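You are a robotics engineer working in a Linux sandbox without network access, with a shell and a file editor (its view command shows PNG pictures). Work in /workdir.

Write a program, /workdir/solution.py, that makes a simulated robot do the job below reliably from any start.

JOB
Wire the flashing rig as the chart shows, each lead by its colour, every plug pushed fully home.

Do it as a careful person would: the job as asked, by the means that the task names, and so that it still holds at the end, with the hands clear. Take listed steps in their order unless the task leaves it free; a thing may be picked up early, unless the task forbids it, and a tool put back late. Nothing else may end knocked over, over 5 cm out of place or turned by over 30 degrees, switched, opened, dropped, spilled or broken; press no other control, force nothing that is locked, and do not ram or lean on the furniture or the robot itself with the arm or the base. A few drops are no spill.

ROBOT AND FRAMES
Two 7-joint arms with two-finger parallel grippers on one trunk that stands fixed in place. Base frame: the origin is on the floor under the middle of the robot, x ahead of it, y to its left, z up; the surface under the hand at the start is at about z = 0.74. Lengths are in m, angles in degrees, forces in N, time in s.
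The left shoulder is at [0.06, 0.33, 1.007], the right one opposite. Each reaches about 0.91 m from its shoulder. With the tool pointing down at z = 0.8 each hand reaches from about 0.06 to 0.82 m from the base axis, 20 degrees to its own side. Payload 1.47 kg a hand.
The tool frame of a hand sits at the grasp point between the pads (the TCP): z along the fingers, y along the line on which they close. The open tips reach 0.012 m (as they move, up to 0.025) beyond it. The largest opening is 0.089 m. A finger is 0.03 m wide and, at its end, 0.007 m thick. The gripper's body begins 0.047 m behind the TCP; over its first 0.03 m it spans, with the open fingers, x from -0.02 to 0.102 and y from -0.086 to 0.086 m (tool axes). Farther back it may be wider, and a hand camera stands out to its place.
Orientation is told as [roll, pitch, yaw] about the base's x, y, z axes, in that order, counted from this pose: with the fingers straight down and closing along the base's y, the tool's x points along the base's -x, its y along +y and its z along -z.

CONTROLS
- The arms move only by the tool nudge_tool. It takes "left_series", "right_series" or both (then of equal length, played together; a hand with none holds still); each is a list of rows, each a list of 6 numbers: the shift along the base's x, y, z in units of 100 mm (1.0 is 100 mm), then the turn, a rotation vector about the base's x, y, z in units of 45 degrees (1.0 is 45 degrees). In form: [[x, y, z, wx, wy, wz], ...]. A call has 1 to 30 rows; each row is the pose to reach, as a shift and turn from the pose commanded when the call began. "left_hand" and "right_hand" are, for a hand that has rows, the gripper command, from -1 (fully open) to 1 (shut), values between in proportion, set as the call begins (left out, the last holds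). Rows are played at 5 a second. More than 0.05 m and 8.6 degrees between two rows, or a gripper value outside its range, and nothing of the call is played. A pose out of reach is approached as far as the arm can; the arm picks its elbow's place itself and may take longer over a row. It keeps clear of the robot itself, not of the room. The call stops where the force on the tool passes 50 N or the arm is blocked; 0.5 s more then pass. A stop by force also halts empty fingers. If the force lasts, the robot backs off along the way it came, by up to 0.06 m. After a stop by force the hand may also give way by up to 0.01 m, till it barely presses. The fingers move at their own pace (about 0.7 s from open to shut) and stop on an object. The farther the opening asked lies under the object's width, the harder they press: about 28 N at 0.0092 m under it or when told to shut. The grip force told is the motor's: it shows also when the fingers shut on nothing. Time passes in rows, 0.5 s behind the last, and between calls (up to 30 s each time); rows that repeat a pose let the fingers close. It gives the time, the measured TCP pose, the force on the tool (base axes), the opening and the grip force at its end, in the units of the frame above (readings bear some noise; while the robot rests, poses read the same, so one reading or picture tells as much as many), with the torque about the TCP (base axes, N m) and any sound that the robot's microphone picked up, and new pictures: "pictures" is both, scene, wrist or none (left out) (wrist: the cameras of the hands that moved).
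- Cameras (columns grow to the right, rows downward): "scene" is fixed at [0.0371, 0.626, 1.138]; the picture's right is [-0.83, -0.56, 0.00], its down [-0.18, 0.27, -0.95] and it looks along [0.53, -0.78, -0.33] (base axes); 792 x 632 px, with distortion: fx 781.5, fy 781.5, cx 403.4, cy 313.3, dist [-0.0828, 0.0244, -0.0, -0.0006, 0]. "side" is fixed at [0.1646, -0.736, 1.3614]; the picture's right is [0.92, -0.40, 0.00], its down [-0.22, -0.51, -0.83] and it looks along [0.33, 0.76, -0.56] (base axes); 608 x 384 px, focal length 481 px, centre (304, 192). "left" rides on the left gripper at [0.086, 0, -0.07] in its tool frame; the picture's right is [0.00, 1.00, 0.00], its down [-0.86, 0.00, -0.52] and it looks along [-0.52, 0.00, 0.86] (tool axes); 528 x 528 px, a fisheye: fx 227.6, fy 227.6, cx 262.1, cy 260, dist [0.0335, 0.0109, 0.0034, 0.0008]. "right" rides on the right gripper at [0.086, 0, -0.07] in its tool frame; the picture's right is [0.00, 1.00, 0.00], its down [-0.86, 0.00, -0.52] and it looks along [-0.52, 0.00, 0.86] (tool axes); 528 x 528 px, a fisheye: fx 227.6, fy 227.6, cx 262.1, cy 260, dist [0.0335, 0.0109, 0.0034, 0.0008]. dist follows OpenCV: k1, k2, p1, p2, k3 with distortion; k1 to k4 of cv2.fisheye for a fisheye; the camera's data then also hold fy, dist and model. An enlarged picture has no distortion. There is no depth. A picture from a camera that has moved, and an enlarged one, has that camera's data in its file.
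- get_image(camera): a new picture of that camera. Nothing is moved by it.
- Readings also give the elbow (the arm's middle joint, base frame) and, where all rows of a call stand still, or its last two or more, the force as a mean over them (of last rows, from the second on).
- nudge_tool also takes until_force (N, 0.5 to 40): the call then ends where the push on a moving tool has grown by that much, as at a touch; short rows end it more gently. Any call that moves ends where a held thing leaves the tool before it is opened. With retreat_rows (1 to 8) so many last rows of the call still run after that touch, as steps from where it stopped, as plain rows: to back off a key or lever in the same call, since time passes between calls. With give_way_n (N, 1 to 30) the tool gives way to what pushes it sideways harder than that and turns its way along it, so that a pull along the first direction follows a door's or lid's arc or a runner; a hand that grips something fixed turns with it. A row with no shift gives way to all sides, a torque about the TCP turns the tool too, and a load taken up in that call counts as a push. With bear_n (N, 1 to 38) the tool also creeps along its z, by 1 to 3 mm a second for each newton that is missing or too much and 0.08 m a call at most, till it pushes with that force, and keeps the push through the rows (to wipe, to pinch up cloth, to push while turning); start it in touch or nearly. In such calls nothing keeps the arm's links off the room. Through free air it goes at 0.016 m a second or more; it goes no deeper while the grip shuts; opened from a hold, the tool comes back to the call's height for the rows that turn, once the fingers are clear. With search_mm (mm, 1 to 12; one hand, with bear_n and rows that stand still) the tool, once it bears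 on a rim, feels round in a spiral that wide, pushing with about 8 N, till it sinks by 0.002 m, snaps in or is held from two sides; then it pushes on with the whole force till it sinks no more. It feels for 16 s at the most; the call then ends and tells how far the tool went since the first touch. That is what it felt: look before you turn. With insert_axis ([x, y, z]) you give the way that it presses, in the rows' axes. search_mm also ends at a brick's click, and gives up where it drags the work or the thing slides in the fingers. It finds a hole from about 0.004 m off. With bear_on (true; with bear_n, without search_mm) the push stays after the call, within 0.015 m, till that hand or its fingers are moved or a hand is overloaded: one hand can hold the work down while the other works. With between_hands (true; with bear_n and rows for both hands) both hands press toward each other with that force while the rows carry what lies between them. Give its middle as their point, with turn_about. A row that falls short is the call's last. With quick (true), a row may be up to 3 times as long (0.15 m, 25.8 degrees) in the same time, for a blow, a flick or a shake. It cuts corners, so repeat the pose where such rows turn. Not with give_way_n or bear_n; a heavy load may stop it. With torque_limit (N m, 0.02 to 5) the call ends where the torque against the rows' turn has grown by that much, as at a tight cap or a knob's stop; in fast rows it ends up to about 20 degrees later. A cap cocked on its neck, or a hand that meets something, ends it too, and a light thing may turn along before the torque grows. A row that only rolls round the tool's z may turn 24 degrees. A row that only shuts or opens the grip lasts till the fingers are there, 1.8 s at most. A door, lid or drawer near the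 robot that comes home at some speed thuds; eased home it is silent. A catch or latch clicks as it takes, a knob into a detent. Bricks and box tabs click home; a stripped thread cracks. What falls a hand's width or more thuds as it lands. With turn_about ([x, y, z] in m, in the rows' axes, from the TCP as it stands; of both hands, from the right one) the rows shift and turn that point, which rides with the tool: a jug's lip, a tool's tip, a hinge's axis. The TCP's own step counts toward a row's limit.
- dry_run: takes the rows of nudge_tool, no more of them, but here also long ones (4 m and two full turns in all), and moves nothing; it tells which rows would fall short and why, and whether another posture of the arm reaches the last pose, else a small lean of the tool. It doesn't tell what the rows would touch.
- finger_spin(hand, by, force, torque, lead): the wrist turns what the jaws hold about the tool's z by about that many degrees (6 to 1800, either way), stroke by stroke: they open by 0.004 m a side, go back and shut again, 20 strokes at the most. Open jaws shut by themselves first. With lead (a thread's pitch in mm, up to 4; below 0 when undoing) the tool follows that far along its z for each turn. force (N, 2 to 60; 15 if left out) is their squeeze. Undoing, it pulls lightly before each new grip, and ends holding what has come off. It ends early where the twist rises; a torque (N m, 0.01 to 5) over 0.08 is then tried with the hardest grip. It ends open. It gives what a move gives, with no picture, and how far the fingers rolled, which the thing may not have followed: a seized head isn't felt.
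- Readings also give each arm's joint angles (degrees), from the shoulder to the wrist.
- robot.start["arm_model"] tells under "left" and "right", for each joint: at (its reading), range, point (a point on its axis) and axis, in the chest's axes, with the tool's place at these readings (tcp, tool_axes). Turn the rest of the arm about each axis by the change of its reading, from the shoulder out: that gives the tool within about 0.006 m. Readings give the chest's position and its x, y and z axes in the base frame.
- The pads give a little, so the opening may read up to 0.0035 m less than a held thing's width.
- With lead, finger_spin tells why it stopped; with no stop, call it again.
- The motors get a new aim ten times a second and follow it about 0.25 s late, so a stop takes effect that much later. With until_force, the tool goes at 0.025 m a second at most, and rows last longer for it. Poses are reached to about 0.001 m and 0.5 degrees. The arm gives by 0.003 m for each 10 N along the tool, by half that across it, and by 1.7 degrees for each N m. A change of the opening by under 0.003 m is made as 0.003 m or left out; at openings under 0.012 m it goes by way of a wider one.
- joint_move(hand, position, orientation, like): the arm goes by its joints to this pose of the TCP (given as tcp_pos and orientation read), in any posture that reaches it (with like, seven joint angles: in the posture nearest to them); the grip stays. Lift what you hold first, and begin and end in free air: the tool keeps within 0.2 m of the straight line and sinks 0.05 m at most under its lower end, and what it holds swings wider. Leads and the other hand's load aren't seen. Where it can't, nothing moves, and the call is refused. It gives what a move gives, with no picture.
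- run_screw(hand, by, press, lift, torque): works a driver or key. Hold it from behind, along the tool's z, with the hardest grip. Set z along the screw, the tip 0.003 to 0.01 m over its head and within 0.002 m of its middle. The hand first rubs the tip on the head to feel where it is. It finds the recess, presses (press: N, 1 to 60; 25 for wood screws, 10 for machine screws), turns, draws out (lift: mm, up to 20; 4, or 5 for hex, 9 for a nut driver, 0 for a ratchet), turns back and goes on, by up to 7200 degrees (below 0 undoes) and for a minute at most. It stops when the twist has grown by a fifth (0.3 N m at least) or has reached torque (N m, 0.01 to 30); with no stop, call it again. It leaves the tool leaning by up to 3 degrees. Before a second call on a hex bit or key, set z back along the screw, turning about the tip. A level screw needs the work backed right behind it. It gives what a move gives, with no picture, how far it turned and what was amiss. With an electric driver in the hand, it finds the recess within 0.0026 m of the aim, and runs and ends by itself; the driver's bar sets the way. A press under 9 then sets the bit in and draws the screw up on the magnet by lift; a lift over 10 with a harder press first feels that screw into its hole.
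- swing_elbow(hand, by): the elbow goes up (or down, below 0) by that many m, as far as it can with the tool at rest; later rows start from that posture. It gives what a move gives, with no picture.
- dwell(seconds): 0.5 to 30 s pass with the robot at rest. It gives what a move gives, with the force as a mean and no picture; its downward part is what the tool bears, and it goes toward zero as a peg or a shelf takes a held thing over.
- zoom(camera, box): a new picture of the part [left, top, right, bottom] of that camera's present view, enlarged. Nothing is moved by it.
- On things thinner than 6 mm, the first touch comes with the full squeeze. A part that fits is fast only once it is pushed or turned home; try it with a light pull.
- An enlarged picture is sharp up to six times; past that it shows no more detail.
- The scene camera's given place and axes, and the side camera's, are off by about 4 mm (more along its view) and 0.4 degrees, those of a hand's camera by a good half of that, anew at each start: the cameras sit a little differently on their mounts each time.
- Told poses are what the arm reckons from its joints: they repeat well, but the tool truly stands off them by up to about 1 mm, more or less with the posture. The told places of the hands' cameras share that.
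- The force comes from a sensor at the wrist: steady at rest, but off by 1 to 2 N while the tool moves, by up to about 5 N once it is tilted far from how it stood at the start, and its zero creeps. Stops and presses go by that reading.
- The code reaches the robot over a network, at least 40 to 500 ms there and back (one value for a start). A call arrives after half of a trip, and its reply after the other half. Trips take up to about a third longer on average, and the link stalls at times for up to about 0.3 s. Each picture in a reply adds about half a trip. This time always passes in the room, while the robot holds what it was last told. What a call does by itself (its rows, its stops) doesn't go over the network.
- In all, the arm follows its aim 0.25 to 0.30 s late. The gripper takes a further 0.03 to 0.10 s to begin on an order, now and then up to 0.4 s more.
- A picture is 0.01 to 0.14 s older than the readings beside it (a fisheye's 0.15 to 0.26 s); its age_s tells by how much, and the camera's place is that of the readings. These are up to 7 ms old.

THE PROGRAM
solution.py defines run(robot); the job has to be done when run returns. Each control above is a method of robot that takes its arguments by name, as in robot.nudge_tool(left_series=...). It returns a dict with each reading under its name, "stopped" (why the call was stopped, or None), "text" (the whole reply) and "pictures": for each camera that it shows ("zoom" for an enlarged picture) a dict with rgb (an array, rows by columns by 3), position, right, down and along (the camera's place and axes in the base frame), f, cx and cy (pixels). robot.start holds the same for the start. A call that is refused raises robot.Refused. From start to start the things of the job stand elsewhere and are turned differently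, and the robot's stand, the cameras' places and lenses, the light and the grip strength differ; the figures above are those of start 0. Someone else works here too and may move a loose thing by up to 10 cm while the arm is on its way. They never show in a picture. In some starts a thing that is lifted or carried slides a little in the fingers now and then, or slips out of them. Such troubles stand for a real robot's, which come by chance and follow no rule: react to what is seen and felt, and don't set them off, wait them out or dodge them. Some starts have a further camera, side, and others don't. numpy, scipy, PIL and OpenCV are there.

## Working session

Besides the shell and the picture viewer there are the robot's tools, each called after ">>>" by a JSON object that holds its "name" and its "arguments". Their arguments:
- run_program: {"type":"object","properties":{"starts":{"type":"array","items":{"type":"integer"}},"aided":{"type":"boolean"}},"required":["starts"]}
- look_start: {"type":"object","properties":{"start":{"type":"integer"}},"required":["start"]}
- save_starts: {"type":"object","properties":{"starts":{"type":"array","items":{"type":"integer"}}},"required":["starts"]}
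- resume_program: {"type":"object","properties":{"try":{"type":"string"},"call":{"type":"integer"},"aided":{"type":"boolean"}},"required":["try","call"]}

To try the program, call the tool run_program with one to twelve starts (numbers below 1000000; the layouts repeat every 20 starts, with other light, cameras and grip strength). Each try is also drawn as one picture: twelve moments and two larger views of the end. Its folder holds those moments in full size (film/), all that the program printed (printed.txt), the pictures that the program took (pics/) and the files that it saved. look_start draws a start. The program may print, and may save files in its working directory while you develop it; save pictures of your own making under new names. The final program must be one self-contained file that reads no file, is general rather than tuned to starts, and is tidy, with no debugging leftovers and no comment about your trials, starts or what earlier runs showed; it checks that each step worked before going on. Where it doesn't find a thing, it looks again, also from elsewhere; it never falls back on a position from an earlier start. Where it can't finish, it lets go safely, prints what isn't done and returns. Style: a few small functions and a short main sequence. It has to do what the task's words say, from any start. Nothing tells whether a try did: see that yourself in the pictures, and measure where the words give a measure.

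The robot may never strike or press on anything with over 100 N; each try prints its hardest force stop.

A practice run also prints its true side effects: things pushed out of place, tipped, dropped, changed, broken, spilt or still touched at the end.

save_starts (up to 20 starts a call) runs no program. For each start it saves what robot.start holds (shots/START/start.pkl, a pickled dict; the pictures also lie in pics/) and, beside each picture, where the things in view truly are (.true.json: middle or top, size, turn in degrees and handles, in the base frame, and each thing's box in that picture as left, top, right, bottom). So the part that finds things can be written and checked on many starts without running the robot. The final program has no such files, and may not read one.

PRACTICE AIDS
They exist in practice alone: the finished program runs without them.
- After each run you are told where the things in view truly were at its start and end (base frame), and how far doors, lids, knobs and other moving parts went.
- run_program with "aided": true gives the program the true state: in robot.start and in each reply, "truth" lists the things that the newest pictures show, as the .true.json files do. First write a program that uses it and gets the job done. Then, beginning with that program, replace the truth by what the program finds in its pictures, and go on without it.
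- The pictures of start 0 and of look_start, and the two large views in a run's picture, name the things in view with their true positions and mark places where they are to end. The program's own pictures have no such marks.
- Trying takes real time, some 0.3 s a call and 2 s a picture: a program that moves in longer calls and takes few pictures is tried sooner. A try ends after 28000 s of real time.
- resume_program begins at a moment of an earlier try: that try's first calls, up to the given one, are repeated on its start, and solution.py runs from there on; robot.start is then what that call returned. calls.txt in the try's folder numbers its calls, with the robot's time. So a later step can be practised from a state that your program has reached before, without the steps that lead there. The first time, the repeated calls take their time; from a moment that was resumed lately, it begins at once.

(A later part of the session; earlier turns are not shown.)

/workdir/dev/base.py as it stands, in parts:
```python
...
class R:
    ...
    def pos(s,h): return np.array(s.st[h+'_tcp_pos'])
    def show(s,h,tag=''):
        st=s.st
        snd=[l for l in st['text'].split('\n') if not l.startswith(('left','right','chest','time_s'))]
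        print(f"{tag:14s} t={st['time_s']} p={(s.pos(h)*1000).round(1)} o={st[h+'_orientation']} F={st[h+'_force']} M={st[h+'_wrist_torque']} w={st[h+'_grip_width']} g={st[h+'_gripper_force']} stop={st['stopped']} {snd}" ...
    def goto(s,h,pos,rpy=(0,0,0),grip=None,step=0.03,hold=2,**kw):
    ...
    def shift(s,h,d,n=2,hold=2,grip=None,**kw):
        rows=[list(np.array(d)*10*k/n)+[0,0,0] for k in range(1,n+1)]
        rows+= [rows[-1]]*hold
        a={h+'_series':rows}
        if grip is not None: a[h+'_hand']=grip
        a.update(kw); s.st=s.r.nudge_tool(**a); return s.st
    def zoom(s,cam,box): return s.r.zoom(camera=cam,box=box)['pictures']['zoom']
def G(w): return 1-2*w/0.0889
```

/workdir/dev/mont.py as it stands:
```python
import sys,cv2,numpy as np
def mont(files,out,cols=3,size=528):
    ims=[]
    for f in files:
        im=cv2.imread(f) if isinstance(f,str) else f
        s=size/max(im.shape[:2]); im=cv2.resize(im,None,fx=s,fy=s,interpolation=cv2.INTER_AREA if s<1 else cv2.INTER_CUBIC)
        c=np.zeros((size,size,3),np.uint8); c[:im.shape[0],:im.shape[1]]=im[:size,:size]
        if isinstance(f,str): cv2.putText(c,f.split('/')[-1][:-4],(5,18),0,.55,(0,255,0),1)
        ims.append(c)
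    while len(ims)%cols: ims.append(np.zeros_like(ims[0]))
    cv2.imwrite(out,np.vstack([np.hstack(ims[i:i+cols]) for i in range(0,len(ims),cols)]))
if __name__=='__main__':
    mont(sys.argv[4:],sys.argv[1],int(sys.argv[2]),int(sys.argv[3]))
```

>>> {"name": "resume_program", "arguments": {"try": "004_start0", "call": 18, "aided": true}}

```text
start 0: the program ran to its end; ended at 37 s after 9 calls; force stops 0; side effects: none; picture: runs/005_start0/film.png
truly, at the start (base frame, m): red lead middle [0.383, 0.135, 0.749]; red plug middle [0.48, 0.181, 0.752], turned -90.0 degrees; red plug middle [0.48, 0.089, 0.752], turned -90.0 degrees; black lead middle [0.384, -0.005, 0.749]; black plug middle [0.48, 0.041, 0.752], turned -90.0 degrees; black plug middle [0.48, -0.051, 0.752], turned -90.0 degrees; yellow lead middle [0.384, -0.145, 0.749]; yellow plug middle [0.48, -0.099, 0.752], turned -90.0 degrees; yellow plug middle [0.48, -0.191, 0.752], turned -90.0 degrees; white lead middle [0.384, -0.285, 0.749]; white plug middle [0.478, -0.239, 0.751], turned -90.0 degrees; white plug middle [0.478, -0.331, 0.751], turned -90.0 degrees; bench supply middle [0.592, 0.13, 0.785], turned -90.0 degrees; board jig middle [0.592, -0.038, 0.778], turned -90.0 degrees; brown work mat middle [0.48, -0.075, 0.747], turned -90.0 degrees; service box middle [0.592, -0.19, 0.774], turned -90.0 degrees
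truly, at the end (base frame, m): red lead middle [0.411, 0.118, 0.756]; red plug middle [0.529, 0.13, 0.772], turned -90.0 degrees; red plug middle [0.48, 0.087, 0.752], turned -80.0 degrees; black lead middle [0.384, -0.005, 0.749]; black plug middle [0.48, 0.041, 0.752], turned -90.0 degrees; black plug middle [0.48, -0.051, 0.752], turned -90.0 degrees; yellow lead middle [0.384, -0.145, 0.749]; yellow plug middle [0.479, -0.099, 0.752], turned -90.0 degrees; yellow plug middle [0.48, -0.191, 0.752], turned -90.0 degrees; white lead middle [0.384, -0.285, 0.749]; white plug middle [0.478, -0.239, 0.751], turned -90.0 degrees; white plug middle [0.478, -0.331, 0.751], turned -90.0 degrees; bench supply middle [0.593, 0.13, 0.785], turned -90.0 degrees; board jig middle [0.592, -0.038, 0.778], turned -90.0 degrees; brown work mat middle [0.48, -0.075, 0.747], turned -90.0 degrees; wiring chart middle [0.79, -0.08, 0.873], turned -84.0 degrees
start          t=27.8 p=[508.2 130.1 791.3] o=[0.1, 0.2, -0.2] F=[-0.1, 0.4, -0.3] M=[-0.05, -0.01, 0.0] w=0.0122 g=27.5 stop=None []
search         t=31.8 p=[526.3 130.  793.8] o=[0.8, 1.6, -0.1] F=[-1.0, 0.0, -0.7] M=[0.02, -0.03, 0.01] w=0.0122 g=28.6 stop=stopped in row 2 (left hand): it sank and bears again, or is held from two sides; the commanded pose is now the measured one ['the left tool went since the first touch: [0.0134, -0.0004, 0.0023]', 'heard: snap', 'stopped in row 2 (left hand): it sank and bears again, or is held from two sides; the commanded pose is now the measured one']
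rest           t=33.3 p=[526.2 130.  793.9] o=[0.8, 1.8, -0.2] F=[-0.9, -0.1, -0.2] M=[0.02, -0.06, 0.0] w=0.0122 g=27.9 stop=None []
open           t=35.2 p=[526.2 130.1 794. ] o=[0.8, 1.8, -0.2] F=[-0.5, 0.0, 0.6] M=[0.01, -0.03, 0.0] w=0.0239 g=0.0 stop=None []
up             t=37.1 p=[521.3 130.4 854.1] o=[0.8, 1.8, -0.2] F=[-0.3, -0.2, -0.1] M=[0.03, -0.05, 0.0] w=0.0239 g=0.1 stop=None []
```

```bash
cd /workdir; P=runs/005_start0/pics; python3 dev/mont.py tmp/m.png 5 320 $P/*_zoom.png
```

```text
(no output)
```

View /workdir/tmp/m.png

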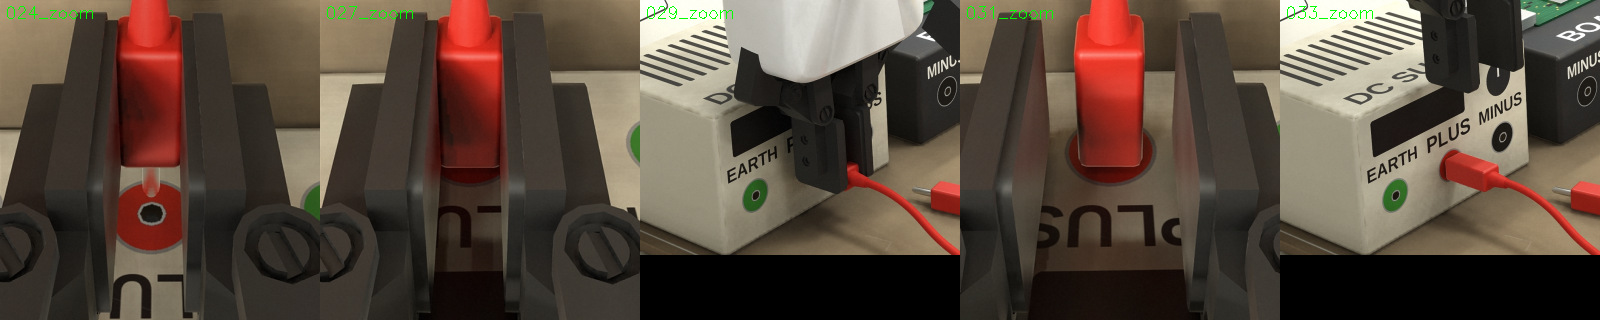

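```bash
cd /workdir; cat dev/base.py - > solution.py <<'EOF'
SOCK=[('red','bench supply',0.0,+1),('red','board jig',0.012,-1),('black','bench supply',-0.042,+1),('black','board jig',0.056,-1),
      ('yellow','board jig',-0.050,+1),('yellow','service box',0.024,-1),('white','service box',-0.024,+1),('white','mini computer',0,-1)]
def run(robot):
    r=R(robot); B=[212,275,312,375]
    print([k for k in robot.start])
    known={}
    def note(st):
        cur={}
        for t in st.get('truth',[]): cur.setdefault(t['name'],[]).append(t)
        for k,v in cur.items():
            if k in known and 'plug' not in k and 'lead' not in k and np.abs(np.array(v[0]['centre'])-known[k][0]['centre']).max()>0.0015: print('MOVED',k,known[k][0]['centre'],v[0]['centre'],v[0]['yaw'])
        known.update(cur)
    note(robot.start)
    print({k:[(t['centre'],t.get('yaw')) for t in v] for k,v in known.items() if 'lead' not in k})
    cur=None
    for col,box,off,side in SOCK:
        ps=[t for t in known[col+' plug'] if t['centre'][2]<0.765]
        p=max(ps,key=lambda t:side*t['centre'][1])
        h='left' if p['centre'][1]>-0.06 else 'right'; o='right' if h=='left' else 'left'
        if h!=cur:
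            q=r.pos(o); r.goto(o,(q[0],q[1],max(q[2],0.95)))
            r.goto(o,(0.35,0.45 if o=='left' else -0.45,1.02)); cur=h
        st=r.goto(h,(p['centre'][0]-0.02,p['centre'][1],0.86),pictures='both',grip=G(0.0889)); note(st)
        ps=[t for t in known[col+' plug'] if t['centre'][2]<0.765]
        p2=max(ps,key=lambda t:side*t['centre'][1]); print('PLUG',col,p['centre'],p['yaw'],'->',p2['centre'],p2['yaw'],p2['size'],p2['foot_top_z']); p=p2
        yaw=p['yaw']+90; a=np.array([np.cos(np.radians(yaw)),np.sin(np.radians(yaw)),0])
        L=p['size'][2]; front=np.array(p['centre'])+a*(0.038-L/2); nose=L-0.038
        g=front-a*0.017; w=p['size'][0]
        r.goto(h,(g[0],g[1],0.80),(0,0,yaw),grip=G(w+0.008))
        r.goto(h,(g[0],g[1],0.7725),(0,0,yaw),step=0.01); r.show(h,'down')
        r.shift(h,(0,0,0),n=3,grip=1); r.show(h,'shut')
        dz=r.pos(h)[2]-p['centre'][2]
        r.goto(h,(g[0],g[1],0.805),(0,0,yaw),step=0.01)
        b=known[box][0]; by=b['yaw']+90; n=np.array([np.cos(np.radians(by)),np.sin(np.radians(by)),0]); s=np.array([-n[1],n[0],0])
        S=np.array(b['centre'])-n*0.05+s*off; S[2]=0.772
        T=S-n*(0.017+nose+0.012); 
        r.goto(h,(T[0],T[1],0.805),(0,0,by),step=0.015)
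        T=S-n*(0.017+nose+0.003); 
        st=r.goto(h,(T[0],T[1],0.772+dz),(0,0,by),step=0.01); r.show(h,'pre')
        r.zoom(h,B)
        r.shift(h,(0,0,0),n=2,hold=0,bear_n=25,search_mm=3,insert_axis=list(n)); r.show(h,'search')
        print({k:v for k,v in r.st.items() if not k.startswith(('left_','right_','chest','text','truth'))})
        r.shift(h,(0,0,0),n=3,grip=G(w+0.008)); r.show(h,'open')
        r.zoom(h,B)
        st=r.shift(h,(-0.005,0,0.07),n=4,pictures='both'); note(st)
        print('AFTER',[(t['centre'],t['yaw'],t['tilt']) for t in known[col+' plug']],S)
EOF
```

```text
(no output)
```

>>> {"name": "run_program", "arguments": {"starts": [0], "aided": true}}

```text
start 0: the program ran to its end; ended at 174 s after 100 calls; force stops 0; side effects: none; picture: runs/006_start0/film.png
truly, at the start (base frame, m): red lead middle [0.383, 0.135, 0.749]; red plug middle [0.48, 0.181, 0.752], turned -90.0 degrees; red plug middle [0.48, 0.089, 0.752], turned -90.0 degrees; black lead middle [0.384, -0.005, 0.749]; black plug middle [0.48, 0.041, 0.752], turned -90.0 degrees; black plug middle [0.48, -0.051, 0.752], turned -90.0 degrees; yellow lead middle [0.384, -0.145, 0.749]; yellow plug middle [0.48, -0.099, 0.752], turned -90.0 degrees; yellow plug middle [0.48, -0.191, 0.752], turned -90.0 degrees; white lead middle [0.384, -0.285, 0.749]; white plug middle [0.478, -0.239, 0.751], turned -90.0 degrees; white plug middle [0.478, -0.331, 0.751], turned -90.0 degrees; bench supply middle [0.592, 0.13, 0.785], turned -90.0 degrees; board jig middle [0.592, -0.038, 0.778], turned -90.0 degrees; brown work mat middle [0.48, -0.075, 0.747], turned -90.0 degrees; service box middle [0.592, -0.19, 0.774], turned -90.0 degrees
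truly, at the end (base frame, m): red lead middle [0.439, 0.052, 0.76]; red plug middle [0.529, 0.13, 0.772], turned -89.0 degrees; red plug middle [0.531, -0.025, 0.772], turned -90.0 degrees; black lead middle [0.435, 0.055, 0.759]; black plug middle [0.531, 0.09, 0.772], turned -90.0 degrees; black plug middle [0.53, 0.017, 0.772], turned -90.0 degrees; yellow lead middle [0.432, -0.125, 0.76]; yellow plug middle [0.529, -0.088, 0.772], turned -90.0 degrees; yellow plug middle [0.526, -0.166, 0.772], turned -90.0 degrees; white lead middle [0.436, -0.259, 0.761]; white plug middle [0.529, -0.214, 0.772], turned -90.0 degrees; white plug middle [0.529, -0.303, 0.773], turned -90.0 degrees; mini computer middle [0.593, -0.303, 0.774], turned -90.0 degrees; service box middle [0.593, -0.19, 0.774], turned -90.0 degrees; brown work mat middle [0.481, -0.075, 0.747], turned -90.0 degrees; board jig middle [0.593, -0.038, 0.778], turned -90.0 degrees
ow 2 (right hand): it sank and bears again, or is held from two sides; the commanded pose is now the measured one']
{'stopped': 'stopped in row 2 (right hand): it sank and bears again, or is held from two sides; the commanded pose is now the measured one', 'time_s': 150.2, "right joints allow a turn about the tool's z of": [330.0, -50.0], 'the right tool went since the first touch': [0.0075, 0.0001, 0.0008], 'heard': 'snap', 'stopped in row 2 (right hand)': 'it sank and bears again, or is held from two sides; the commanded pose is now the measured one', 'pictures': {}}
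open           t=152.0 p=[ 527.6 -211.8  794.1] o=[-0.3, 2.7, 0.1] F=[-3.0, 0.9, 0.8] M=[-0.02, -0.06, 0.0] w=0.0239 g=0.1 stop=None []
AFTER [([0.528, -0.214, 0.773], -90.0, 88), ([0.479, -0.331, 0.751], -96.0, 90)] [ 0.543 -0.214  0.772]
PLUG white [0.479, -0.331, 0.751] -96.0 -> [0.479, -0.331, 0.751] -96.0 [0.016, 0.01, 0.047] [0.746, 0.756]
down           t=159.3 p=[ 476.4 -330.7  772. ] o=[-0.2, -0.2, -6.0] F=[0.3, 0.1, 0.0] M=[-0.01, 0.05, 0.0] w=0.0239 g=0.0 stop=None []
shut           t=161.1 p=[ 476.4 -330.7  772.1] o=[-0.2, -0.2, -6.0] F=[0.1, 0.2, 0.9] M=[-0.03, 0.06, 0.0] w=0.016 g=27.2 stop=None []
pre            t=166.0 p=[ 513.  -303.   792.6] o=[0.2, 0.1, -0.2] F=[0.1, 0.3, -0.2] M=[-0.04, 0.01, 0.0] w=0.016 g=27.8 stop=None []
search         t=170.2 p=[ 527.7 -302.1  794.5] o=[-0.2, 3.9, 0.0] F=[-0.8, 0.3, -0.8] M=[-0.04, 0.0, 0.0] w=0.016 g=27.4 stop=stopped in row 2 (right hand): it sank and bears again, or is held from two sides; the commanded pose is now the measured one ['the right tool went since the first touch: [0.0089, 0.0005, 0.0012]', 'heard: snap', 'stopped in row 2 (right hand): it sank and bears again, or is held from two sides; the commanded pose is now the measured one']
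{'stopped': 'stopped in row 2 (right hand): it sank and bears again, or is held from two sides; the commanded pose is now the measured one', 'time_s': 170.2, "right joints allow a turn about the tool's z of": [350.0, -40.0], 'the right tool went since the first touch': [0.0089, 0.0005, 0.0012], 'heard': 'snap', 'stopped in row 2 (right hand)': 'it sank and bears again, or is held from two sides; the commanded pose is now the measured one', 'pictures': {}}
open           t=172.0 p=[ 527.7 -301.8  794.4] o=[-0.2, 3.9, 0.0] F=[-2.4, 1.5, 0.2] M=[-0.07, -0.03, 0.0] w=0.0239 g=0.0 stop=None []
AFTER [([0.529, -0.214, 0.772], -90.0, 89), ([0.529, -0.303, 0.773], -90.0, 87)] [ 0.542 -0.303  0.772]
```

```bash
cd /workdir; grep -E "^(search|AFTER|PLUG|MOVED|pre|open)" runs/006_start0/printed.txt | sed -e 's/stop=stopped in row 2 ([a-z]* hand): //' -e "s/, 'stopped in row.*//" -e 's/; the commanded pose is now the measured one//' | cut -c1-260; P=runs/006_start0/pics; python3 dev/mont.py tmp/m.png 6 264 $P/*_zoom.png
```

```text
PLUG red [0.48, 0.181, 0.752] -90.0 -> [0.48, 0.181, 0.752] -90.0 [0.012, 0.012, 0.052] [0.746, 0.758]
pre            t=16.9 p=[508.7 130.2 793.7] o=[0.2, -0.3, 0.0] F=[-0.1, 0.5, 0.3] M=[-0.07, -0.01, 0.0] w=0.0122 g=27.7 stop=None []
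search         t=20.6 p=[524.2 130.  793.7] o=[0.7, 2.7, -0.1] F=[-0.7, 0.2, -0.5] M=[0.0, 0.0, 0.01] w=0.0122 g=27.7 it sank and bears again, or is held from two sides ['the left tool went since the first touch: [0.0085, -0.0001, 0.0009]'
open           t=22.7 p=[524.1 130.  793.7] o=[0.7, 2.7, -0.1] F=[0.1, 0.1, 0.0] M=[-0.02, 0.02, 0.0] w=0.0201 g=0.0 stop=None []
AFTER [([0.528, 0.13, 0.773], -90.0, 89), ([0.48, 0.088, 0.752], -83.0, 90)] [0.542 0.13  0.772]
PLUG red [0.48, 0.088, 0.752] -83.0 -> [0.48, 0.088, 0.752] -83.0 [0.012, 0.012, 0.052] [0.746, 0.758]
pre            t=37.3 p=[508.4 -25.8 793. ] o=[0.0, -0.1, 0.4] F=[0.0, 0.1, 0.1] M=[-0.02, 0.0, -0.01] w=0.0122 g=27.2 stop=None []
search         t=40.8 p=[526.7 -25.6 793.5] o=[1.7, 2.9, -0.1] F=[-1.4, -0.2, -0.2] M=[0.0, 0.0, 0.0] w=0.0122 g=28.0 it sank and bears again, or is held from two sides ['the left tool went since the first touch: [0.0142, 0.0002, 0.001]', 'heard: snap'
open           t=42.6 p=[526.7 -25.6 793.5] o=[1.7, 2.9, -0.2] F=[0.1, 0.2, 0.2] M=[-0.03, 0.01, 0.0] w=0.0201 g=0.1 stop=None []
AFTER [([0.528, 0.13, 0.772], -90.0, 90), ([0.53, -0.025, 0.772], -90.0, 89)] [ 0.542 -0.026  0.772]
PLUG black [0.48, 0.041, 0.752] -90.0 -> [0.48, 0.041, 0.752] -90.0 [0.012, 0.012, 0.052] [0.746, 0.758]
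pre            t=56.6 p=[507.6  88.3 792.4] o=[0.1, 0.1, 0.2] F=[0.1, 0.3, 0.0] M=[-0.05, 0.02, 0.0] w=0.0122 g=27.8 stop=None []
search         t=60.2 p=[526.3  89.5 792.8] o=[1.5, 1.3, 0.2] F=[-3.1, 1.5, 0.7] M=[-0.07, -0.21, -0.03] w=0.0122 g=28.1 it sank and bears again, or is held from two sides ['the left tool went since the first touch: [0.0137, 0.0007, 0.0009]', 'heard: snap'
open           t=62.0 p=[526.3  89.4 792.9] o=[1.5, 1.3, 0.2] F=[-0.3, -0.1, 0.3] M=[0.01, -0.01, -0.01] w=0.0201 g=0.0 stop=None []
AFTER [([0.531, 0.09, 0.772], -90.0, 90), ([0.481, -0.05, 0.752], -105.0, 90)] [0.542 0.088 0.772]
PLUG black [0.481, -0.05, 0.752] -105.0 -> [0.481, -0.05, 0.752] -105.0 [0.012, 0.012, 0.052] [0.746, 0.758]
pre            t=76.6 p=[508.9  18.3 793.1] o=[-0.1, -0.1, 0.0] F=[0.4, -0.1, 0.3] M=[0.01, 0.05, 0.0] w=0.0122 g=27.9 stop=None []
search         t=80.3 p=[526.   16.9 794.1] o=[0.8, 2.6, 0.0] F=[-1.2, -0.2, 0.1] M=[-0.01, 0.01, 0.0] w=0.0122 g=27.8 it sank and bears again, or is held from two sides ['the left tool went since the first touch: [0.0087, -0.0004, 0.0007]', 'heard: snap'
open           t=82.1 p=[525.9  16.9 794.1] o=[0.8, 2.6, 0.0] F=[0.1, -0.2, 0.2] M=[0.03, 0.01, 0.0] w=0.0201 g=0.1 stop=None []
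AFTER [([0.531, 0.09, 0.772], -90.0, 90), ([0.53, 0.017, 0.772], -90.0, 89)] [0.543 0.018 0.772]
PLUG yellow [0.48, -0.099, 0.752] -90.0 -> [0.48, -0.099, 0.752] -90.0 [0.015, 0.013, 0.051] [0.746, 0.759]
pre            t=103.5 p=[510.2 -88.  792.7] o=[0.3, 0.0, 0.1] F=[0.3, 0.2, 0.0] M=[-0.04, 0.05, -0.01] w=0.0148 g=27.4 stop=None []
search         t=109.7 p=[526.1 -87.1 793.5] o=[-0.8, 4.4, -0.1] F=[-2.2, -0.6, 0.6] M=[0.04, -0.11, -0.06] w=0.0148 g=28.0 it sank and bears again, or is held from two sides ['the right tool went since the first touch: [0.0062, 0.0005, 0.0007]'
open           t=111.5 p=[526.4 -87.  793.5] o=[-0.8, 4.4, -0.1] F=[-0.2, 0.3, 0.3] M=[-0.04, -0.03, -0.01] w=0.0228 g=0.1 stop=None []
AFTER [([0.529, -0.088, 0.773], -90.0, 88), ([0.48, -0.191, 0.752], -91.0, 90)] [ 0.543 -0.088  0.772]
PLUG yellow [0.48, -0.191, 0.752] -91.0 -> [0.48, -0.191, 0.752] -91.0 [0.015, 0.013, 0.051] [0.746, 0.759]
pre            t=125.7 p=[ 508.6 -166.1  792.5] o=[-0.1, -0.2, -0.1] F=[0.2, 0.5, 0.2] M=[-0.08, 0.03, 0.01] w=0.0152 g=28.1 stop=None []
search         t=129.5 p=[ 522.  -165.2  792.9] o=[0.0, 2.9, 0.2] F=[-1.3, -0.4, 0.9] M=[0.06, -0.07, 0.03] w=0.0148 g=28.1 it sank and bears again, or is held from two sides ['the right tool went since the first touch: [0.0059, 0.0003, 0.0012]'
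open           t=131.4 p=[ 521.9 -165.2  792.8] o=[0.0, 2.9, 0.2] F=[-0.2, 0.2, 0.4] M=[-0.04, -0.05, -0.01] w=0.0228 g=0.1 stop=None []
AFTER [([0.529, -0.088, 0.772], -90.0, 89), ([0.526, -0.166, 0.773], -90.0, 89)] [ 0.542 -0.166  0.772]
PLUG white [0.478, -0.239, 0.751] -90.0 -> [0.478, -0.239, 0.751] -90.0 [0.016, 0.01, 0.047] [0.746, 0.756]
pre            t=145.4 p=[ 514.  -214.   793.4] o=[-0.1, 0.2, -0.3] F=[0.0, 0.4, -0.2] M=[-0.07, 0.02, 0.01] w=0.016 g=27.4 stop=None []
search         t=150.2 p=[ 527.7 -213.2  794.1] o=[-0.3, 2.7, 0.0] F=[-1.4, 0.0, -0.6] M=[0.05, -0.13, -0.04] w=0.016 g=27.8 it sank and bears again, or is held from two sides ['the right tool went since the first touch: [0.0075, 0.0001, 0.0008]', 'heard: snap
open           t=152.0 p=[ 527.6 -211.8  794.1] o=[-0.3, 2.7, 0.1] F=[-3.0, 0.9, 0.8] M=[-0.02, -0.06, 0.0] w=0.0239 g=0.1 stop=None []
AFTER [([0.528, -0.214, 0.773], -90.0, 88), ([0.479, -0.331, 0.751], -96.0, 90)] [ 0.543 -0.214  0.772]
PLUG white [0.479, -0.331, 0.751] -96.0 -> [0.479, -0.331, 0.751] -96.0 [0.016, 0.01, 0.047] [0.746, 0.756]
pre            t=166.0 p=[ 513.  -303.   792.6] o=[0.2, 0.1, -0.2] F=[0.1, 0.3, -0.2] M=[-0.04, 0.01, 0.0] w=0.016 g=27.8 stop=None []
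search         t=170.2 p=[ 527.7 -302.1  794.5] o=[-0.2, 3.9, 0.0] F=[-0.8, 0.3, -0.8] M=[-0.04, 0.0, 0.0] w=0.016 g=27.4 it sank and bears again, or is held from two sides ['the right tool went since the first touch: [0.0089, 0.0005, 0.0012]', 'heard: snap'
open           t=172.0 p=[ 527.7 -301.8  794.4] o=[-0.2, 3.9, 0.0] F=[-2.4, 1.5, 0.2] M=[-0.07, -0.03, 0.0] w=0.0239 g=0.0 stop=None []
AFTER [([0.529, -0.214, 0.772], -90.0, 89), ([0.529, -0.303, 0.773], -90.0, 87)] [ 0.542 -0.303  0.772]
```

View /workdir/runs/006_start0/film.png

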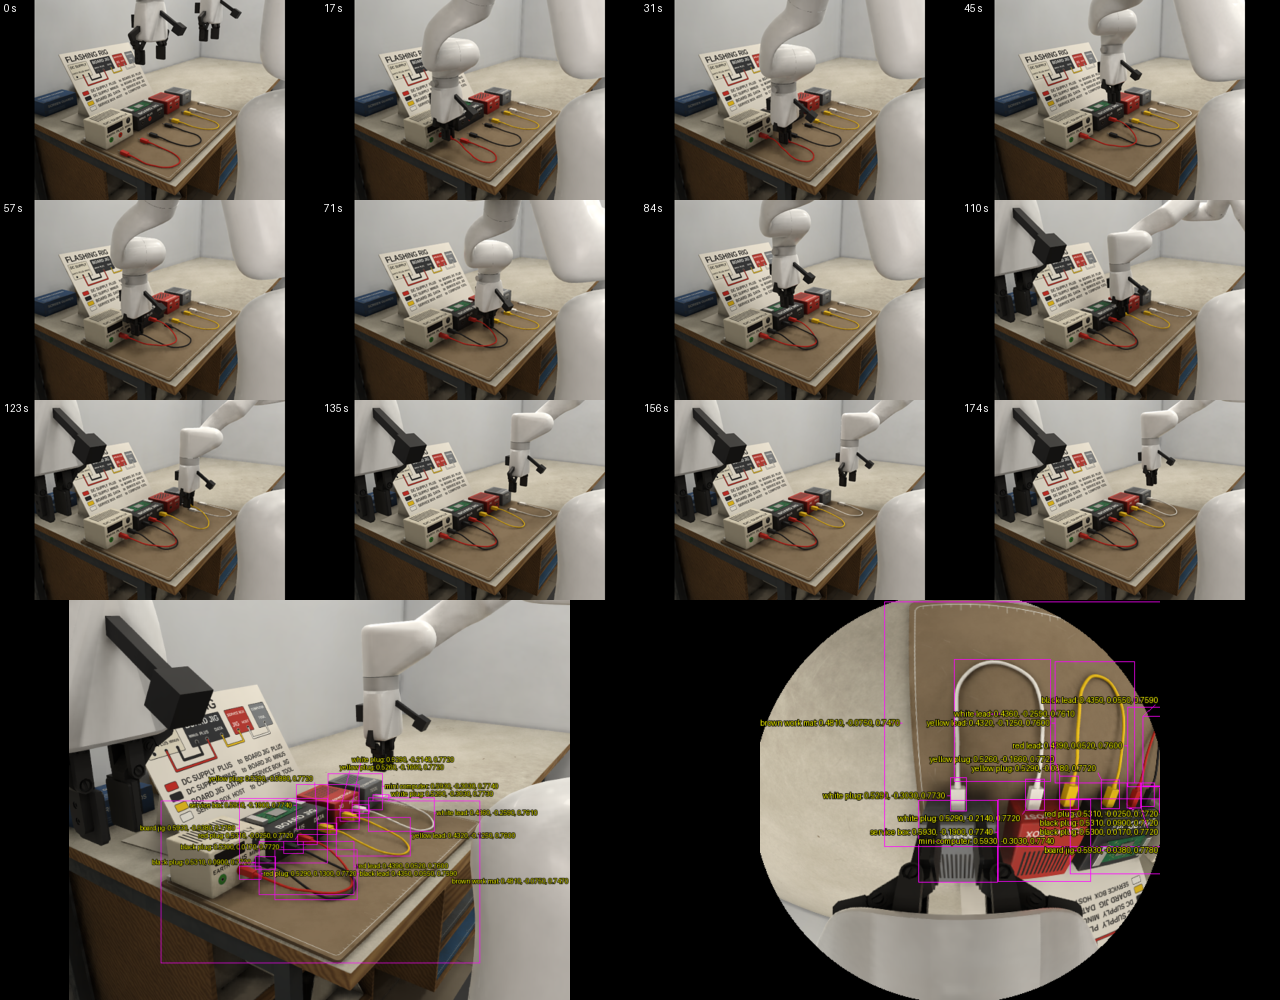

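View /workdir/tmp/m.png

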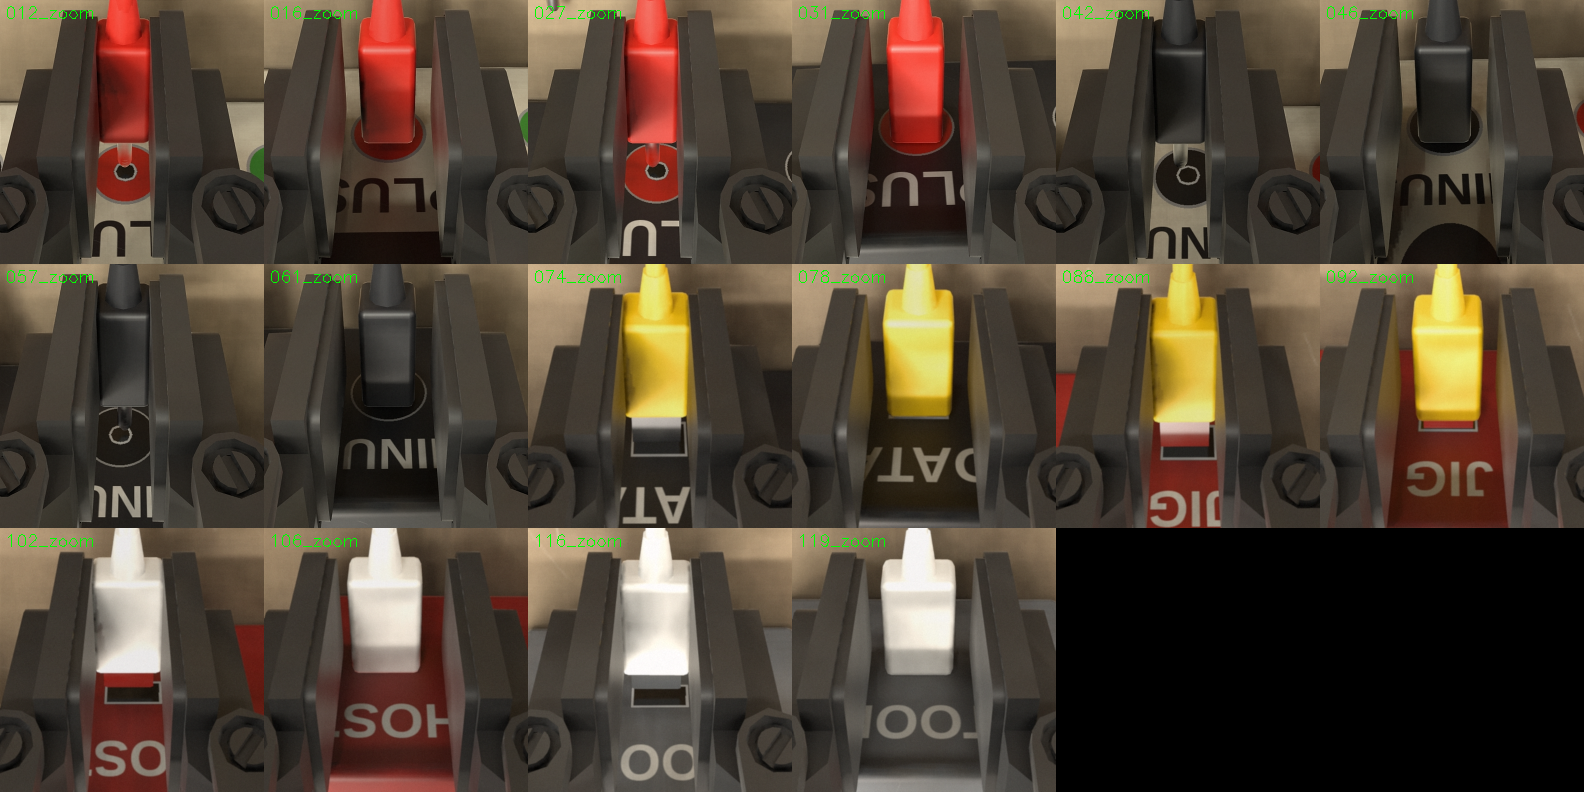

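```bash
cd /workdir; grep -nE " (125\.7|129\.5|103\.5|109\.7|16\.9|20\.6|145\.4) s" runs/006_start0/calls.txt; cat dev/base.py - > solution.py <<'EOF'
def run(robot):
    r=R(robot); h='right'; B=[212,275,312,375]
    r.show(h,'start')
    r.shift(h,(0.0,0.0007,0.0005),n=1); r.show(h,'adj')
    for k in range(30):
        r.shift(h,(0.001,0,0),n=1); r.show(h,'in %d'%k)
        if r.st[h+'_force'][0]<-38: break
    r.zoom(h,B)
    for k in range(12):
        r.shift(h,(-0.001,0,0),n=1); r.show(h,'out %d'%k)
        if r.st[h+'_force'][0]>3: break
    r.shift(h,(0,0,0),n=3,grip=G(0.024)); r.show(h,'open')
    r.zoom(h,B)
    r.shift(h,(-0.005,0,0.06),n=4,pictures='both'); r.show(h,'up')
EOF
```

```text
9:9 16.9 s nudge_tool
10:10 16.9 s zoom
11:11 20.6 s nudge_tool
59:59 103.5 s nudge_tool
61:61 109.7 s nudge_tool
71:71 125.7 s nudge_tool
73:73 129.5 s nudge_tool
83:83 145.4 s nudge_tool
84:84 145.4 s zoom
```

>>> {"name": "resume_program", "arguments": {"try": "006_start0", "call": 71, "aided": true}}

```text
start 0: the program ran to its end; ended at 183 s after 47 calls; force stops 0; side effects: none; picture: runs/007_start0/film.png
truly, at the start (base frame, m): red lead middle [0.383, 0.135, 0.749]; red plug middle [0.48, 0.181, 0.752], turned -90.0 degrees; red plug middle [0.48, 0.089, 0.752], turned -90.0 degrees; black lead middle [0.384, -0.005, 0.749]; black plug middle [0.48, 0.041, 0.752], turned -90.0 degrees; black plug middle [0.48, -0.051, 0.752], turned -90.0 degrees; yellow lead middle [0.384, -0.145, 0.749]; yellow plug middle [0.48, -0.099, 0.752], turned -90.0 degrees; yellow plug middle [0.48, -0.191, 0.752], turned -90.0 degrees; white lead middle [0.384, -0.285, 0.749]; white plug middle [0.478, -0.239, 0.751], turned -90.0 degrees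; white plug middle [0.478, -0.331, 0.751], turned -90.0 degrees; bench supply middle [0.592, 0.13, 0.785], turned -90.0 degrees; board jig middle [0.592, -0.038, 0.778], turned -90.0 degrees; brown work mat middle [0.48, -0.075, 0.747], turned -90.0 degrees; service box middle [0.592, -0.19, 0.774], turned -90.0 degrees
truly, at the end (base frame, m): red lead middle [0.44, 0.052, 0.76]; red plug middle [0.529, 0.13, 0.772], turned -89.0 degrees; red plug middle [0.532, -0.025, 0.772], turned -90.0 degrees; black lead middle [0.436, 0.055, 0.759]; black plug middle [0.532, 0.09, 0.772], turned -90.0 degrees; black plug middle [0.531, 0.017, 0.772], turned -90.0 degrees; yellow lead middle [0.435, -0.126, 0.76]; yellow plug middle [0.53, -0.087, 0.772], turned -91.0 degrees; yellow plug middle [0.532, -0.165, 0.772], turned -90.0 degrees; white lead middle [0.385, -0.285, 0.749]; white plug middle [0.478, -0.239, 0.751], turned -90.0 degrees; white plug middle [0.479, -0.331, 0.751], turned -90.0 degrees; service box middle [0.594, -0.189, 0.774], turned -90.0 degrees; brown work mat middle [0.482, -0.075, 0.747], turned -90.0 degrees; board jig middle [0.594, -0.038, 0.778], turned -90.0 degrees; mini computer middle [0.594, -0.303, 0.774], turned -90.0 degrees
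e []
in 26          t=160.0 p=[ 526.8 -164.3  791.9] o=[-0.2, 0.9, -0.1] F=[-20.1, -2.6, 4.8] M=[-0.11, 0.15, -0.19] w=0.0152 g=27.8 stop=None []
in 27          t=161.2 p=[ 526.9 -164.2  791.9] o=[-0.2, 1.0, 0.0] F=[-23.0, -2.7, 6.0] M=[-0.15, 0.16, -0.22] w=0.0152 g=28.0 stop=None []
in 28          t=162.4 p=[ 527.  -164.2  791.9] o=[-0.2, 1.0, -0.1] F=[-22.8, -2.6, 6.0] M=[-0.15, 0.15, -0.21] w=0.0152 g=27.3 stop=None []
in 29          t=163.6 p=[ 527.  -164.3  792. ] o=[-0.3, 1.1, 0.0] F=[-25.6, -3.1, 7.1] M=[-0.13, 0.17, -0.22] w=0.0152 g=28.0 stop=None []
out 0          t=164.9 p=[ 527.1 -164.3  792. ] o=[-0.2, 1.0, 0.0] F=[-22.8, -2.8, 5.9] M=[-0.13, 0.18, -0.18] w=0.0152 g=27.8 stop=None []
out 1          t=166.2 p=[ 527.2 -164.3  792. ] o=[-0.2, 1.0, 0.0] F=[-22.8, -2.7, 5.9] M=[-0.14, 0.17, -0.18] w=0.0152 g=28.2 stop=None []
out 2          t=167.4 p=[ 527.2 -164.3  792. ] o=[-0.2, 0.9, 0.0] F=[-20.1, -2.6, 4.8] M=[-0.13, 0.17, -0.16] w=0.0152 g=27.7 stop=None []
out 3          t=168.6 p=[ 527.2 -164.3  791.9] o=[-0.1, 0.8, 0.0] F=[-17.5, -2.3, 3.4] M=[-0.13, 0.16, -0.14] w=0.0152 g=28.3 stop=None []
out 4          t=169.8 p=[ 527.3 -164.4  791.9] o=[-0.1, 0.7, 0.0] F=[-15.5, -1.2, 2.3] M=[-0.11, 0.15, -0.12] w=0.0152 g=27.7 stop=None []
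out 5          t=171.0 p=[ 527.3 -164.4  791.8] o=[0.0, 0.6, 0.0] F=[-12.5, -0.9, 1.3] M=[-0.09, 0.13, -0.09] w=0.0152 g=27.6 stop=None []
out 6          t=172.2 p=[ 527.3 -164.4  791.8] o=[0.0, 0.5, 0.1] F=[-10.4, 0.4, 0.1] M=[-0.08, 0.12, -0.06] w=0.0152 g=27.7 stop=None []
out 7          t=173.4 p=[ 527.3 -164.5  791.8] o=[0.1, 0.4, 0.1] F=[-7.4, 0.9, -1.1] M=[-0.09, 0.1, -0.03] w=0.0152 g=28.1 stop=None []
out 8          t=174.7 p=[ 527.3 -164.5  791.8] o=[0.0, 0.4, 0.1] F=[-6.5, 0.0, -1.1] M=[-0.09, 0.09, -0.02] w=0.0152 g=27.9 stop=None []
out 9          t=175.9 p=[ 527.3 -164.5  791.8] o=[0.1, 0.3, 0.1] F=[-4.3, 1.2, -2.2] M=[-0.06, 0.09, 0.0] w=0.0152 g=27.7 stop=None []
out 10         t=177.1 p=[ 527.2 -164.6  791.7] o=[0.2, 0.2, 0.1] F=[-1.7, 2.6, -3.3] M=[-0.05, 0.08, 0.05] w=0.0152 g=27.4 stop=None []
out 11         t=178.3 p=[ 527.1 -164.8  791.7] o=[0.2, 0.1, 0.2] F=[0.0, 3.5, -4.2] M=[-0.03, 0.06, 0.08] w=0.0152 g=28.1 stop=None []
open           t=180.6 p=[ 527.1 -164.8  791.6] o=[0.3, 0.1, 0.2] F=[-0.3, 0.2, 0.2] M=[-0.04, -0.05, 0.01] w=0.0239 g=0.0 stop=None []
up             t=182.5 p=[ 521.6 -165.5  852.6] o=[0.3, 0.1, 0.2] F=[-0.2, 0.2, 0.1] M=[-0.03, -0.03, 0.01] w=0.0239 g=0.1 stop=None []
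```

```bash
cd /workdir; d=$(ls -d runs/* | tail -1); cut -c1-150 $d/printed.txt | head -24
```

```text
start          t=125.7 p=[ 508.8 -166.3  792.4] o=[-0.1, -0.2, -0.1] F=[0.2, 0.5, 0.2] M=[-0.08, 0.03, 0.01] w=0.0152 g=28.1 stop=None []
adj            t=127.0 p=[ 508.1 -165.6  792.7] o=[-0.1, -0.1, -0.1] F=[0.0, 0.3, 0.1] M=[-0.04, 0.0, 0.01] w=0.0148 g=27.6 stop=None []
in 0           t=128.2 p=[ 509.4 -165.7  792.4] o=[-0.1, -0.1, -0.1] F=[0.1, 0.3, 0.2] M=[-0.04, 0.01, 0.0] w=0.0148 g=28.1 stop=None []
in 1           t=129.4 p=[ 510.4 -165.1  793.4] o=[-0.1, -0.1, -0.1] F=[0.0, 0.3, 0.3] M=[-0.06, -0.01, 0.0] w=0.0148 g=27.6 stop=None []
in 2           t=130.6 p=[ 511.5 -165.5  793.1] o=[-0.1, -0.1, -0.1] F=[-0.3, 0.2, 0.2] M=[-0.04, -0.05, 0.0] w=0.0148 g=27.9 stop=None []
in 3           t=131.8 p=[ 512.5 -164.9  793.2] o=[-0.1, -0.1, -0.1] F=[0.0, 0.1, 0.3] M=[-0.01, 0.0, 0.0] w=0.0148 g=27.6 stop=None []
in 4           t=133.2 p=[ 513.2 -165.6  792.4] o=[-0.1, -0.1, -0.1] F=[0.9, 0.8, -4.0] M=[-0.08, 0.21, 0.0] w=0.0148 g=27.7 stop=None []
in 5           t=134.4 p=[ 513.6 -165.3  792.1] o=[-0.1, 0.1, -0.1] F=[-1.5, -0.4, -2.8] M=[-0.06, 0.11, -0.02] w=0.0148 g=27.4 stop=None []
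in 6           t=135.6 p=[ 514.7 -165.2  792. ] o=[-0.1, 0.1, -0.1] F=[-3.3, 0.3, -2.2] M=[-0.07, 0.13, 0.0] w=0.0148 g=27.9 stop=None []
in 7           t=136.8 p=[ 514.8 -165.1  792. ] o=[-0.1, 0.2, -0.1] F=[-3.7, 0.1, -2.0] M=[-0.05, 0.13, -0.01] w=0.0148 g=28.0 stop=None []
in 8           t=138.1 p=[ 515.3 -164.9  791.9] o=[-0.1, 0.2, 0.0] F=[-5.5, -0.1, -1.5] M=[-0.04, 0.13, -0.01] w=0.0148 g=28.3 stop=None []
in 9           t=139.3 p=[ 516.3 -165.1  792. ] o=[-0.1, 0.3, -0.1] F=[-6.6, -1.4, -0.7] M=[-0.03, 0.16, -0.03] w=0.0148 g=28.1 stop=None []
in 10          t=140.5 p=[ 516.5 -165.1  792. ] o=[-0.2, 0.4, -0.1] F=[-7.9, -1.6, 0.0] M=[-0.06, 0.17, -0.05] w=0.0148 g=28.0 stop=None []
in 11          t=141.7 p=[ 518.5 -165.2  792. ] o=[0.1, 0.3, 0.1] F=[-4.3, -0.2, -2.3] M=[0.04, 0.11, 0.0] w=0.0148 g=27.9 stop=None []
in 12          t=142.9 p=[ 518.6 -165.1  792.1] o=[0.1, 0.4, 0.0] F=[-6.2, -0.6, -1.2] M=[-0.01, 0.13, -0.02] w=0.0148 g=27.9 stop=None []
in 13          t=144.1 p=[ 519.3 -164.9  791.9] o=[0.0, 0.4, 0.0] F=[-7.4, -1.3, -0.9] M=[-0.04, 0.14, -0.03] w=0.0148 g=27.9 stop=None []
in 14          t=145.4 p=[ 519.6 -164.7  791.9] o=[0.1, 0.5, 0.1] F=[-8.5, -0.3, -0.5] M=[-0.03, 0.16, -0.01] w=0.0148 g=28.4 stop=None []
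in 15          t=146.6 p=[ 520.2 -164.6  792.1] o=[0.0, 0.6, 0.1] F=[-9.5, -1.1, 0.2] M=[-0.06, 0.26, -0.03] w=0.0148 g=28.3 stop=None []
in 16          t=147.8 p=[ 520.4 -164.6  792.1] o=[0.0, 0.7, 0.1] F=[-11.3, -0.7, 0.9] M=[-0.06, 0.26, -0.02] w=0.0148 g=28.0 stop=None []
in 17          t=149.0 p=[ 520.9 -164.6  792. ] o=[-0.1, 0.7, 0.1] F=[-12.4, -1.8, 1.5] M=[-0.05, 0.27, -0.06] w=0.0148 g=27.6 stop=None []
in 18          t=150.2 p=[ 521.  -164.6  792.1] o=[0.0, 0.8, 0.2] F=[-14.0, -1.2, 2.2] M=[-0.06, 0.29, -0.04] w=0.0148 g=28.0 stop=None []
in 19          t=151.4 p=[ 521.5 -164.7  792.2] o=[-0.1, 0.9, 0.1] F=[-15.0, -2.2, 3.0] M=[-0.06, 0.24, -0.06] w=0.0148 g=28.1 stop=None []
in 20          t=152.7 p=[ 521.6 -164.6  792.2] o=[-0.1, 0.9, 0.1] F=[-16.3, -2.6, 3.7] M=[-0.07, 0.24, -0.07] w=0.0148 g=27.8 stop=None []
in 21          t=153.9 p=[ 521.8 -164.6  792.2] o=[-0.1, 1.0, 0.1] F=[-18.8, -3.2, 5.1] M=[-0.05, 0.29, -0.08] w=0.0148 g=27.7 stop=None []
```

```bash
cd /workdir; cut -c1-150 runs/007_start0/printed.txt | sed -n 25,30p; grep -c snap runs/007_start0/printed.txt
```

```text
in 22          t=155.1 p=[ 524.9 -164.4  792. ] o=[-0.1, 0.8, 0.1] F=[-14.1, -1.6, 2.0] M=[-0.13, 0.19, -0.05] w=0.0148 g=27.3 stop=None []
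in 23          t=156.3 p=[ 526.5 -164.5  791.9] o=[0.0, 0.7, 0.1] F=[-13.1, -0.8, 1.7] M=[-0.09, 0.16, -0.05] w=0.0148 g=27.9 stop=None ['heard: snap'
in 24          t=157.5 p=[ 526.6 -164.4  791.9] o=[0.0, 0.7, 0.1] F=[-15.0, -1.0, 2.6] M=[-0.11, 0.15, -0.09] w=0.0148 g=27.6 stop=None []
in 25          t=158.7 p=[ 526.6 -164.3  791.9] o=[-0.1, 0.8, 0.0] F=[-17.0, -2.2, 3.7] M=[-0.13, 0.17, -0.14] w=0.0148 g=28.1 stop=None []
in 26          t=160.0 p=[ 526.8 -164.3  791.9] o=[-0.2, 0.9, -0.1] F=[-20.1, -2.6, 4.8] M=[-0.11, 0.15, -0.19] w=0.0152 g=27.8 stop=None []
in 27          t=161.2 p=[ 526.9 -164.2  791.9] o=[-0.2, 1.0, 0.0] F=[-23.0, -2.7, 6.0] M=[-0.15, 0.16, -0.22] w=0.0152 g=28.0 stop=None []
1
```

```bash
cd /workdir; cat dev/base.py - > solution.py <<'EOF'
import sys
SOCK=[('red','bench supply',0.0,+1),('red','board jig',0.012,-1),('black','bench supply',-0.042,+1),('black','board jig',0.056,-1),
      ('yellow','board jig',-0.050,+1),('yellow','service box',0.024,-1),('white','service box',-0.024,+1),('white','mini computer',0,-1)]
def run(robot):
    old=sys.stdout; sys.stdout=open('log.txt','w',buffering=1)
    try: run2(robot)
    finally: sys.stdout=old
def run2(robot):
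    r=R(robot); B=[212,275,312,375]
    known={}
    def note(st):
        cur={}
        for t in st.get('truth',[]): cur.setdefault(t['name'],[]).append(t)
        for k,v in cur.items():
            if k in known and 'lead' not in k:
                for t in v:
                    d=min(np.abs(np.array(t['centre'])-u['centre']).max() for u in known[k])
                    if d>0.0035 and t['centre'][2]<0.765 or (d>0.0035 and 'plug' not in k): print('MOVED',k,[u['centre'] for u in known[k]],t['centre'],t['yaw'],t['tilt'],st['time_s'])
        known.update(cur)
    note(robot.start)
    cur=None
    for col,box,off,side in SOCK:
        ps=[t for t in known[col+' plug'] if t['centre'][2]<0.765]
        p=max(ps,key=lambda t:side*t['centre'][1])
        h='left' if p['centre'][1]>0.0 else 'right'; o='right' if h=='left' else 'left'
        if h!=cur:
            q=r.pos(o); r.goto(o,(q[0],q[1],max(q[2],0.95)))
            r.goto(o,(0.35,0.55 if o=='left' else -0.45,1.02)); cur=h
        st=r.goto(h,(p['centre'][0]-0.02,p['centre'][1],0.86),pictures='both',grip=G(0.0889)); note(st)
        ps=[t for t in known[col+' plug'] if t['centre'][2]<0.765]
        p=max(ps,key=lambda t:side*t['centre'][1]); print('PLUG',h,col,p['centre'],p['yaw'],p['tilt'],p['foot_top_z'])
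        yaw=p['yaw']+90; a=np.array([np.cos(np.radians(yaw)),np.sin(np.radians(yaw)),0])
        L=p['size'][2]; front=np.array(p['centre'])+a*(0.038-L/2); nose=L-0.038
        g=front-a*0.017; w=p['size'][0]
        r.goto(h,(g[0],g[1],0.80),(0,0,yaw),grip=G(w+0.008))
        r.goto(h,(g[0],g[1],0.7725),(0,0,yaw),step=0.01); r.show(h,'down')
        r.shift(h,(0,0,0),n=3,grip=1); r.show(h,'shut')
        r.zoom(h,B)
        dz=r.pos(h)[2]-p['centre'][2]
        r.goto(h,(g[0],g[1],0.805),(0,0,yaw),step=0.01); r.show(h,'lift')
        b=known[box][0]; by=b['yaw']+90; n=np.array([np.cos(np.radians(by)),np.sin(np.radians(by)),0]); s=np.array([-n[1],n[0],0])
        S=np.array(b['centre'])-n*0.05+s*off; S[2]=0.772
        T=S-n*(0.017+nose+0.012); 
        r.goto(h,(T[0],T[1],0.805),(0,0,by),step=0.015); r.show(h,'carry')
        T=S-n*(0.017+nose+0.003); 
        st=r.goto(h,(T[0],T[1],0.772+dz),(0,0,by),step=0.01); r.show(h,'pre')
        r.zoom(h,B)
        if r.st[h+'_grip_width']<0.008:
            print('LOST'); r.shift(h,(-0.01,0,0.07),n=4,pictures='both',grip=-1); print(r.st['truth']); continue
        r.shift(h,(0,0,0),n=2,hold=0,bear_n=8,search_mm=3,insert_axis=list(n)); r.show(h,'search')
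        snap='snap' in r.st.get('heard','')
        q=r.pos(h); home=(S-q)@n-0.017; over=0; need=0
        if not snap:
            r.goto(h,q+n*(home+0.004),(0,0,by),step=0.003,hold=1); r.show(h,'push'); snap='snap' in r.st.get('heard',''); over=home+0.004
            while not snap and -r.st[h+'_force'][0]<42 and over<home+0.03:
                need=-r.st[h+'_force'][0]
                r.shift(h,n*0.002+[0,0,0.0002],n=1,hold=1); over+=0.002; r.show(h,'push'); snap='snap' in r.st.get('heard','')
            r.shift(h,-n*(over-(r.pos(h)-q)@n),n=3); r.show(h,'relax')
        print('RESULT',col,'snap',snap,'need',need,'depth',round(((r.pos(h)-S)@n+0.017)*1000,1))
        r.shift(h,(0,0,0),n=3,grip=G(w+0.008)); r.show(h,'open')
        r.zoom(h,B)
        st=r.shift(h,(-0.005,0,0.07),n=4,pictures='both'); note(st)
        print('AFTER',[(t['centre'],t['yaw'],t['tilt']) for t in known[col+' plug']],S)
EOF
cp solution.py dev/aided2.py
```

```text
(no output)
```

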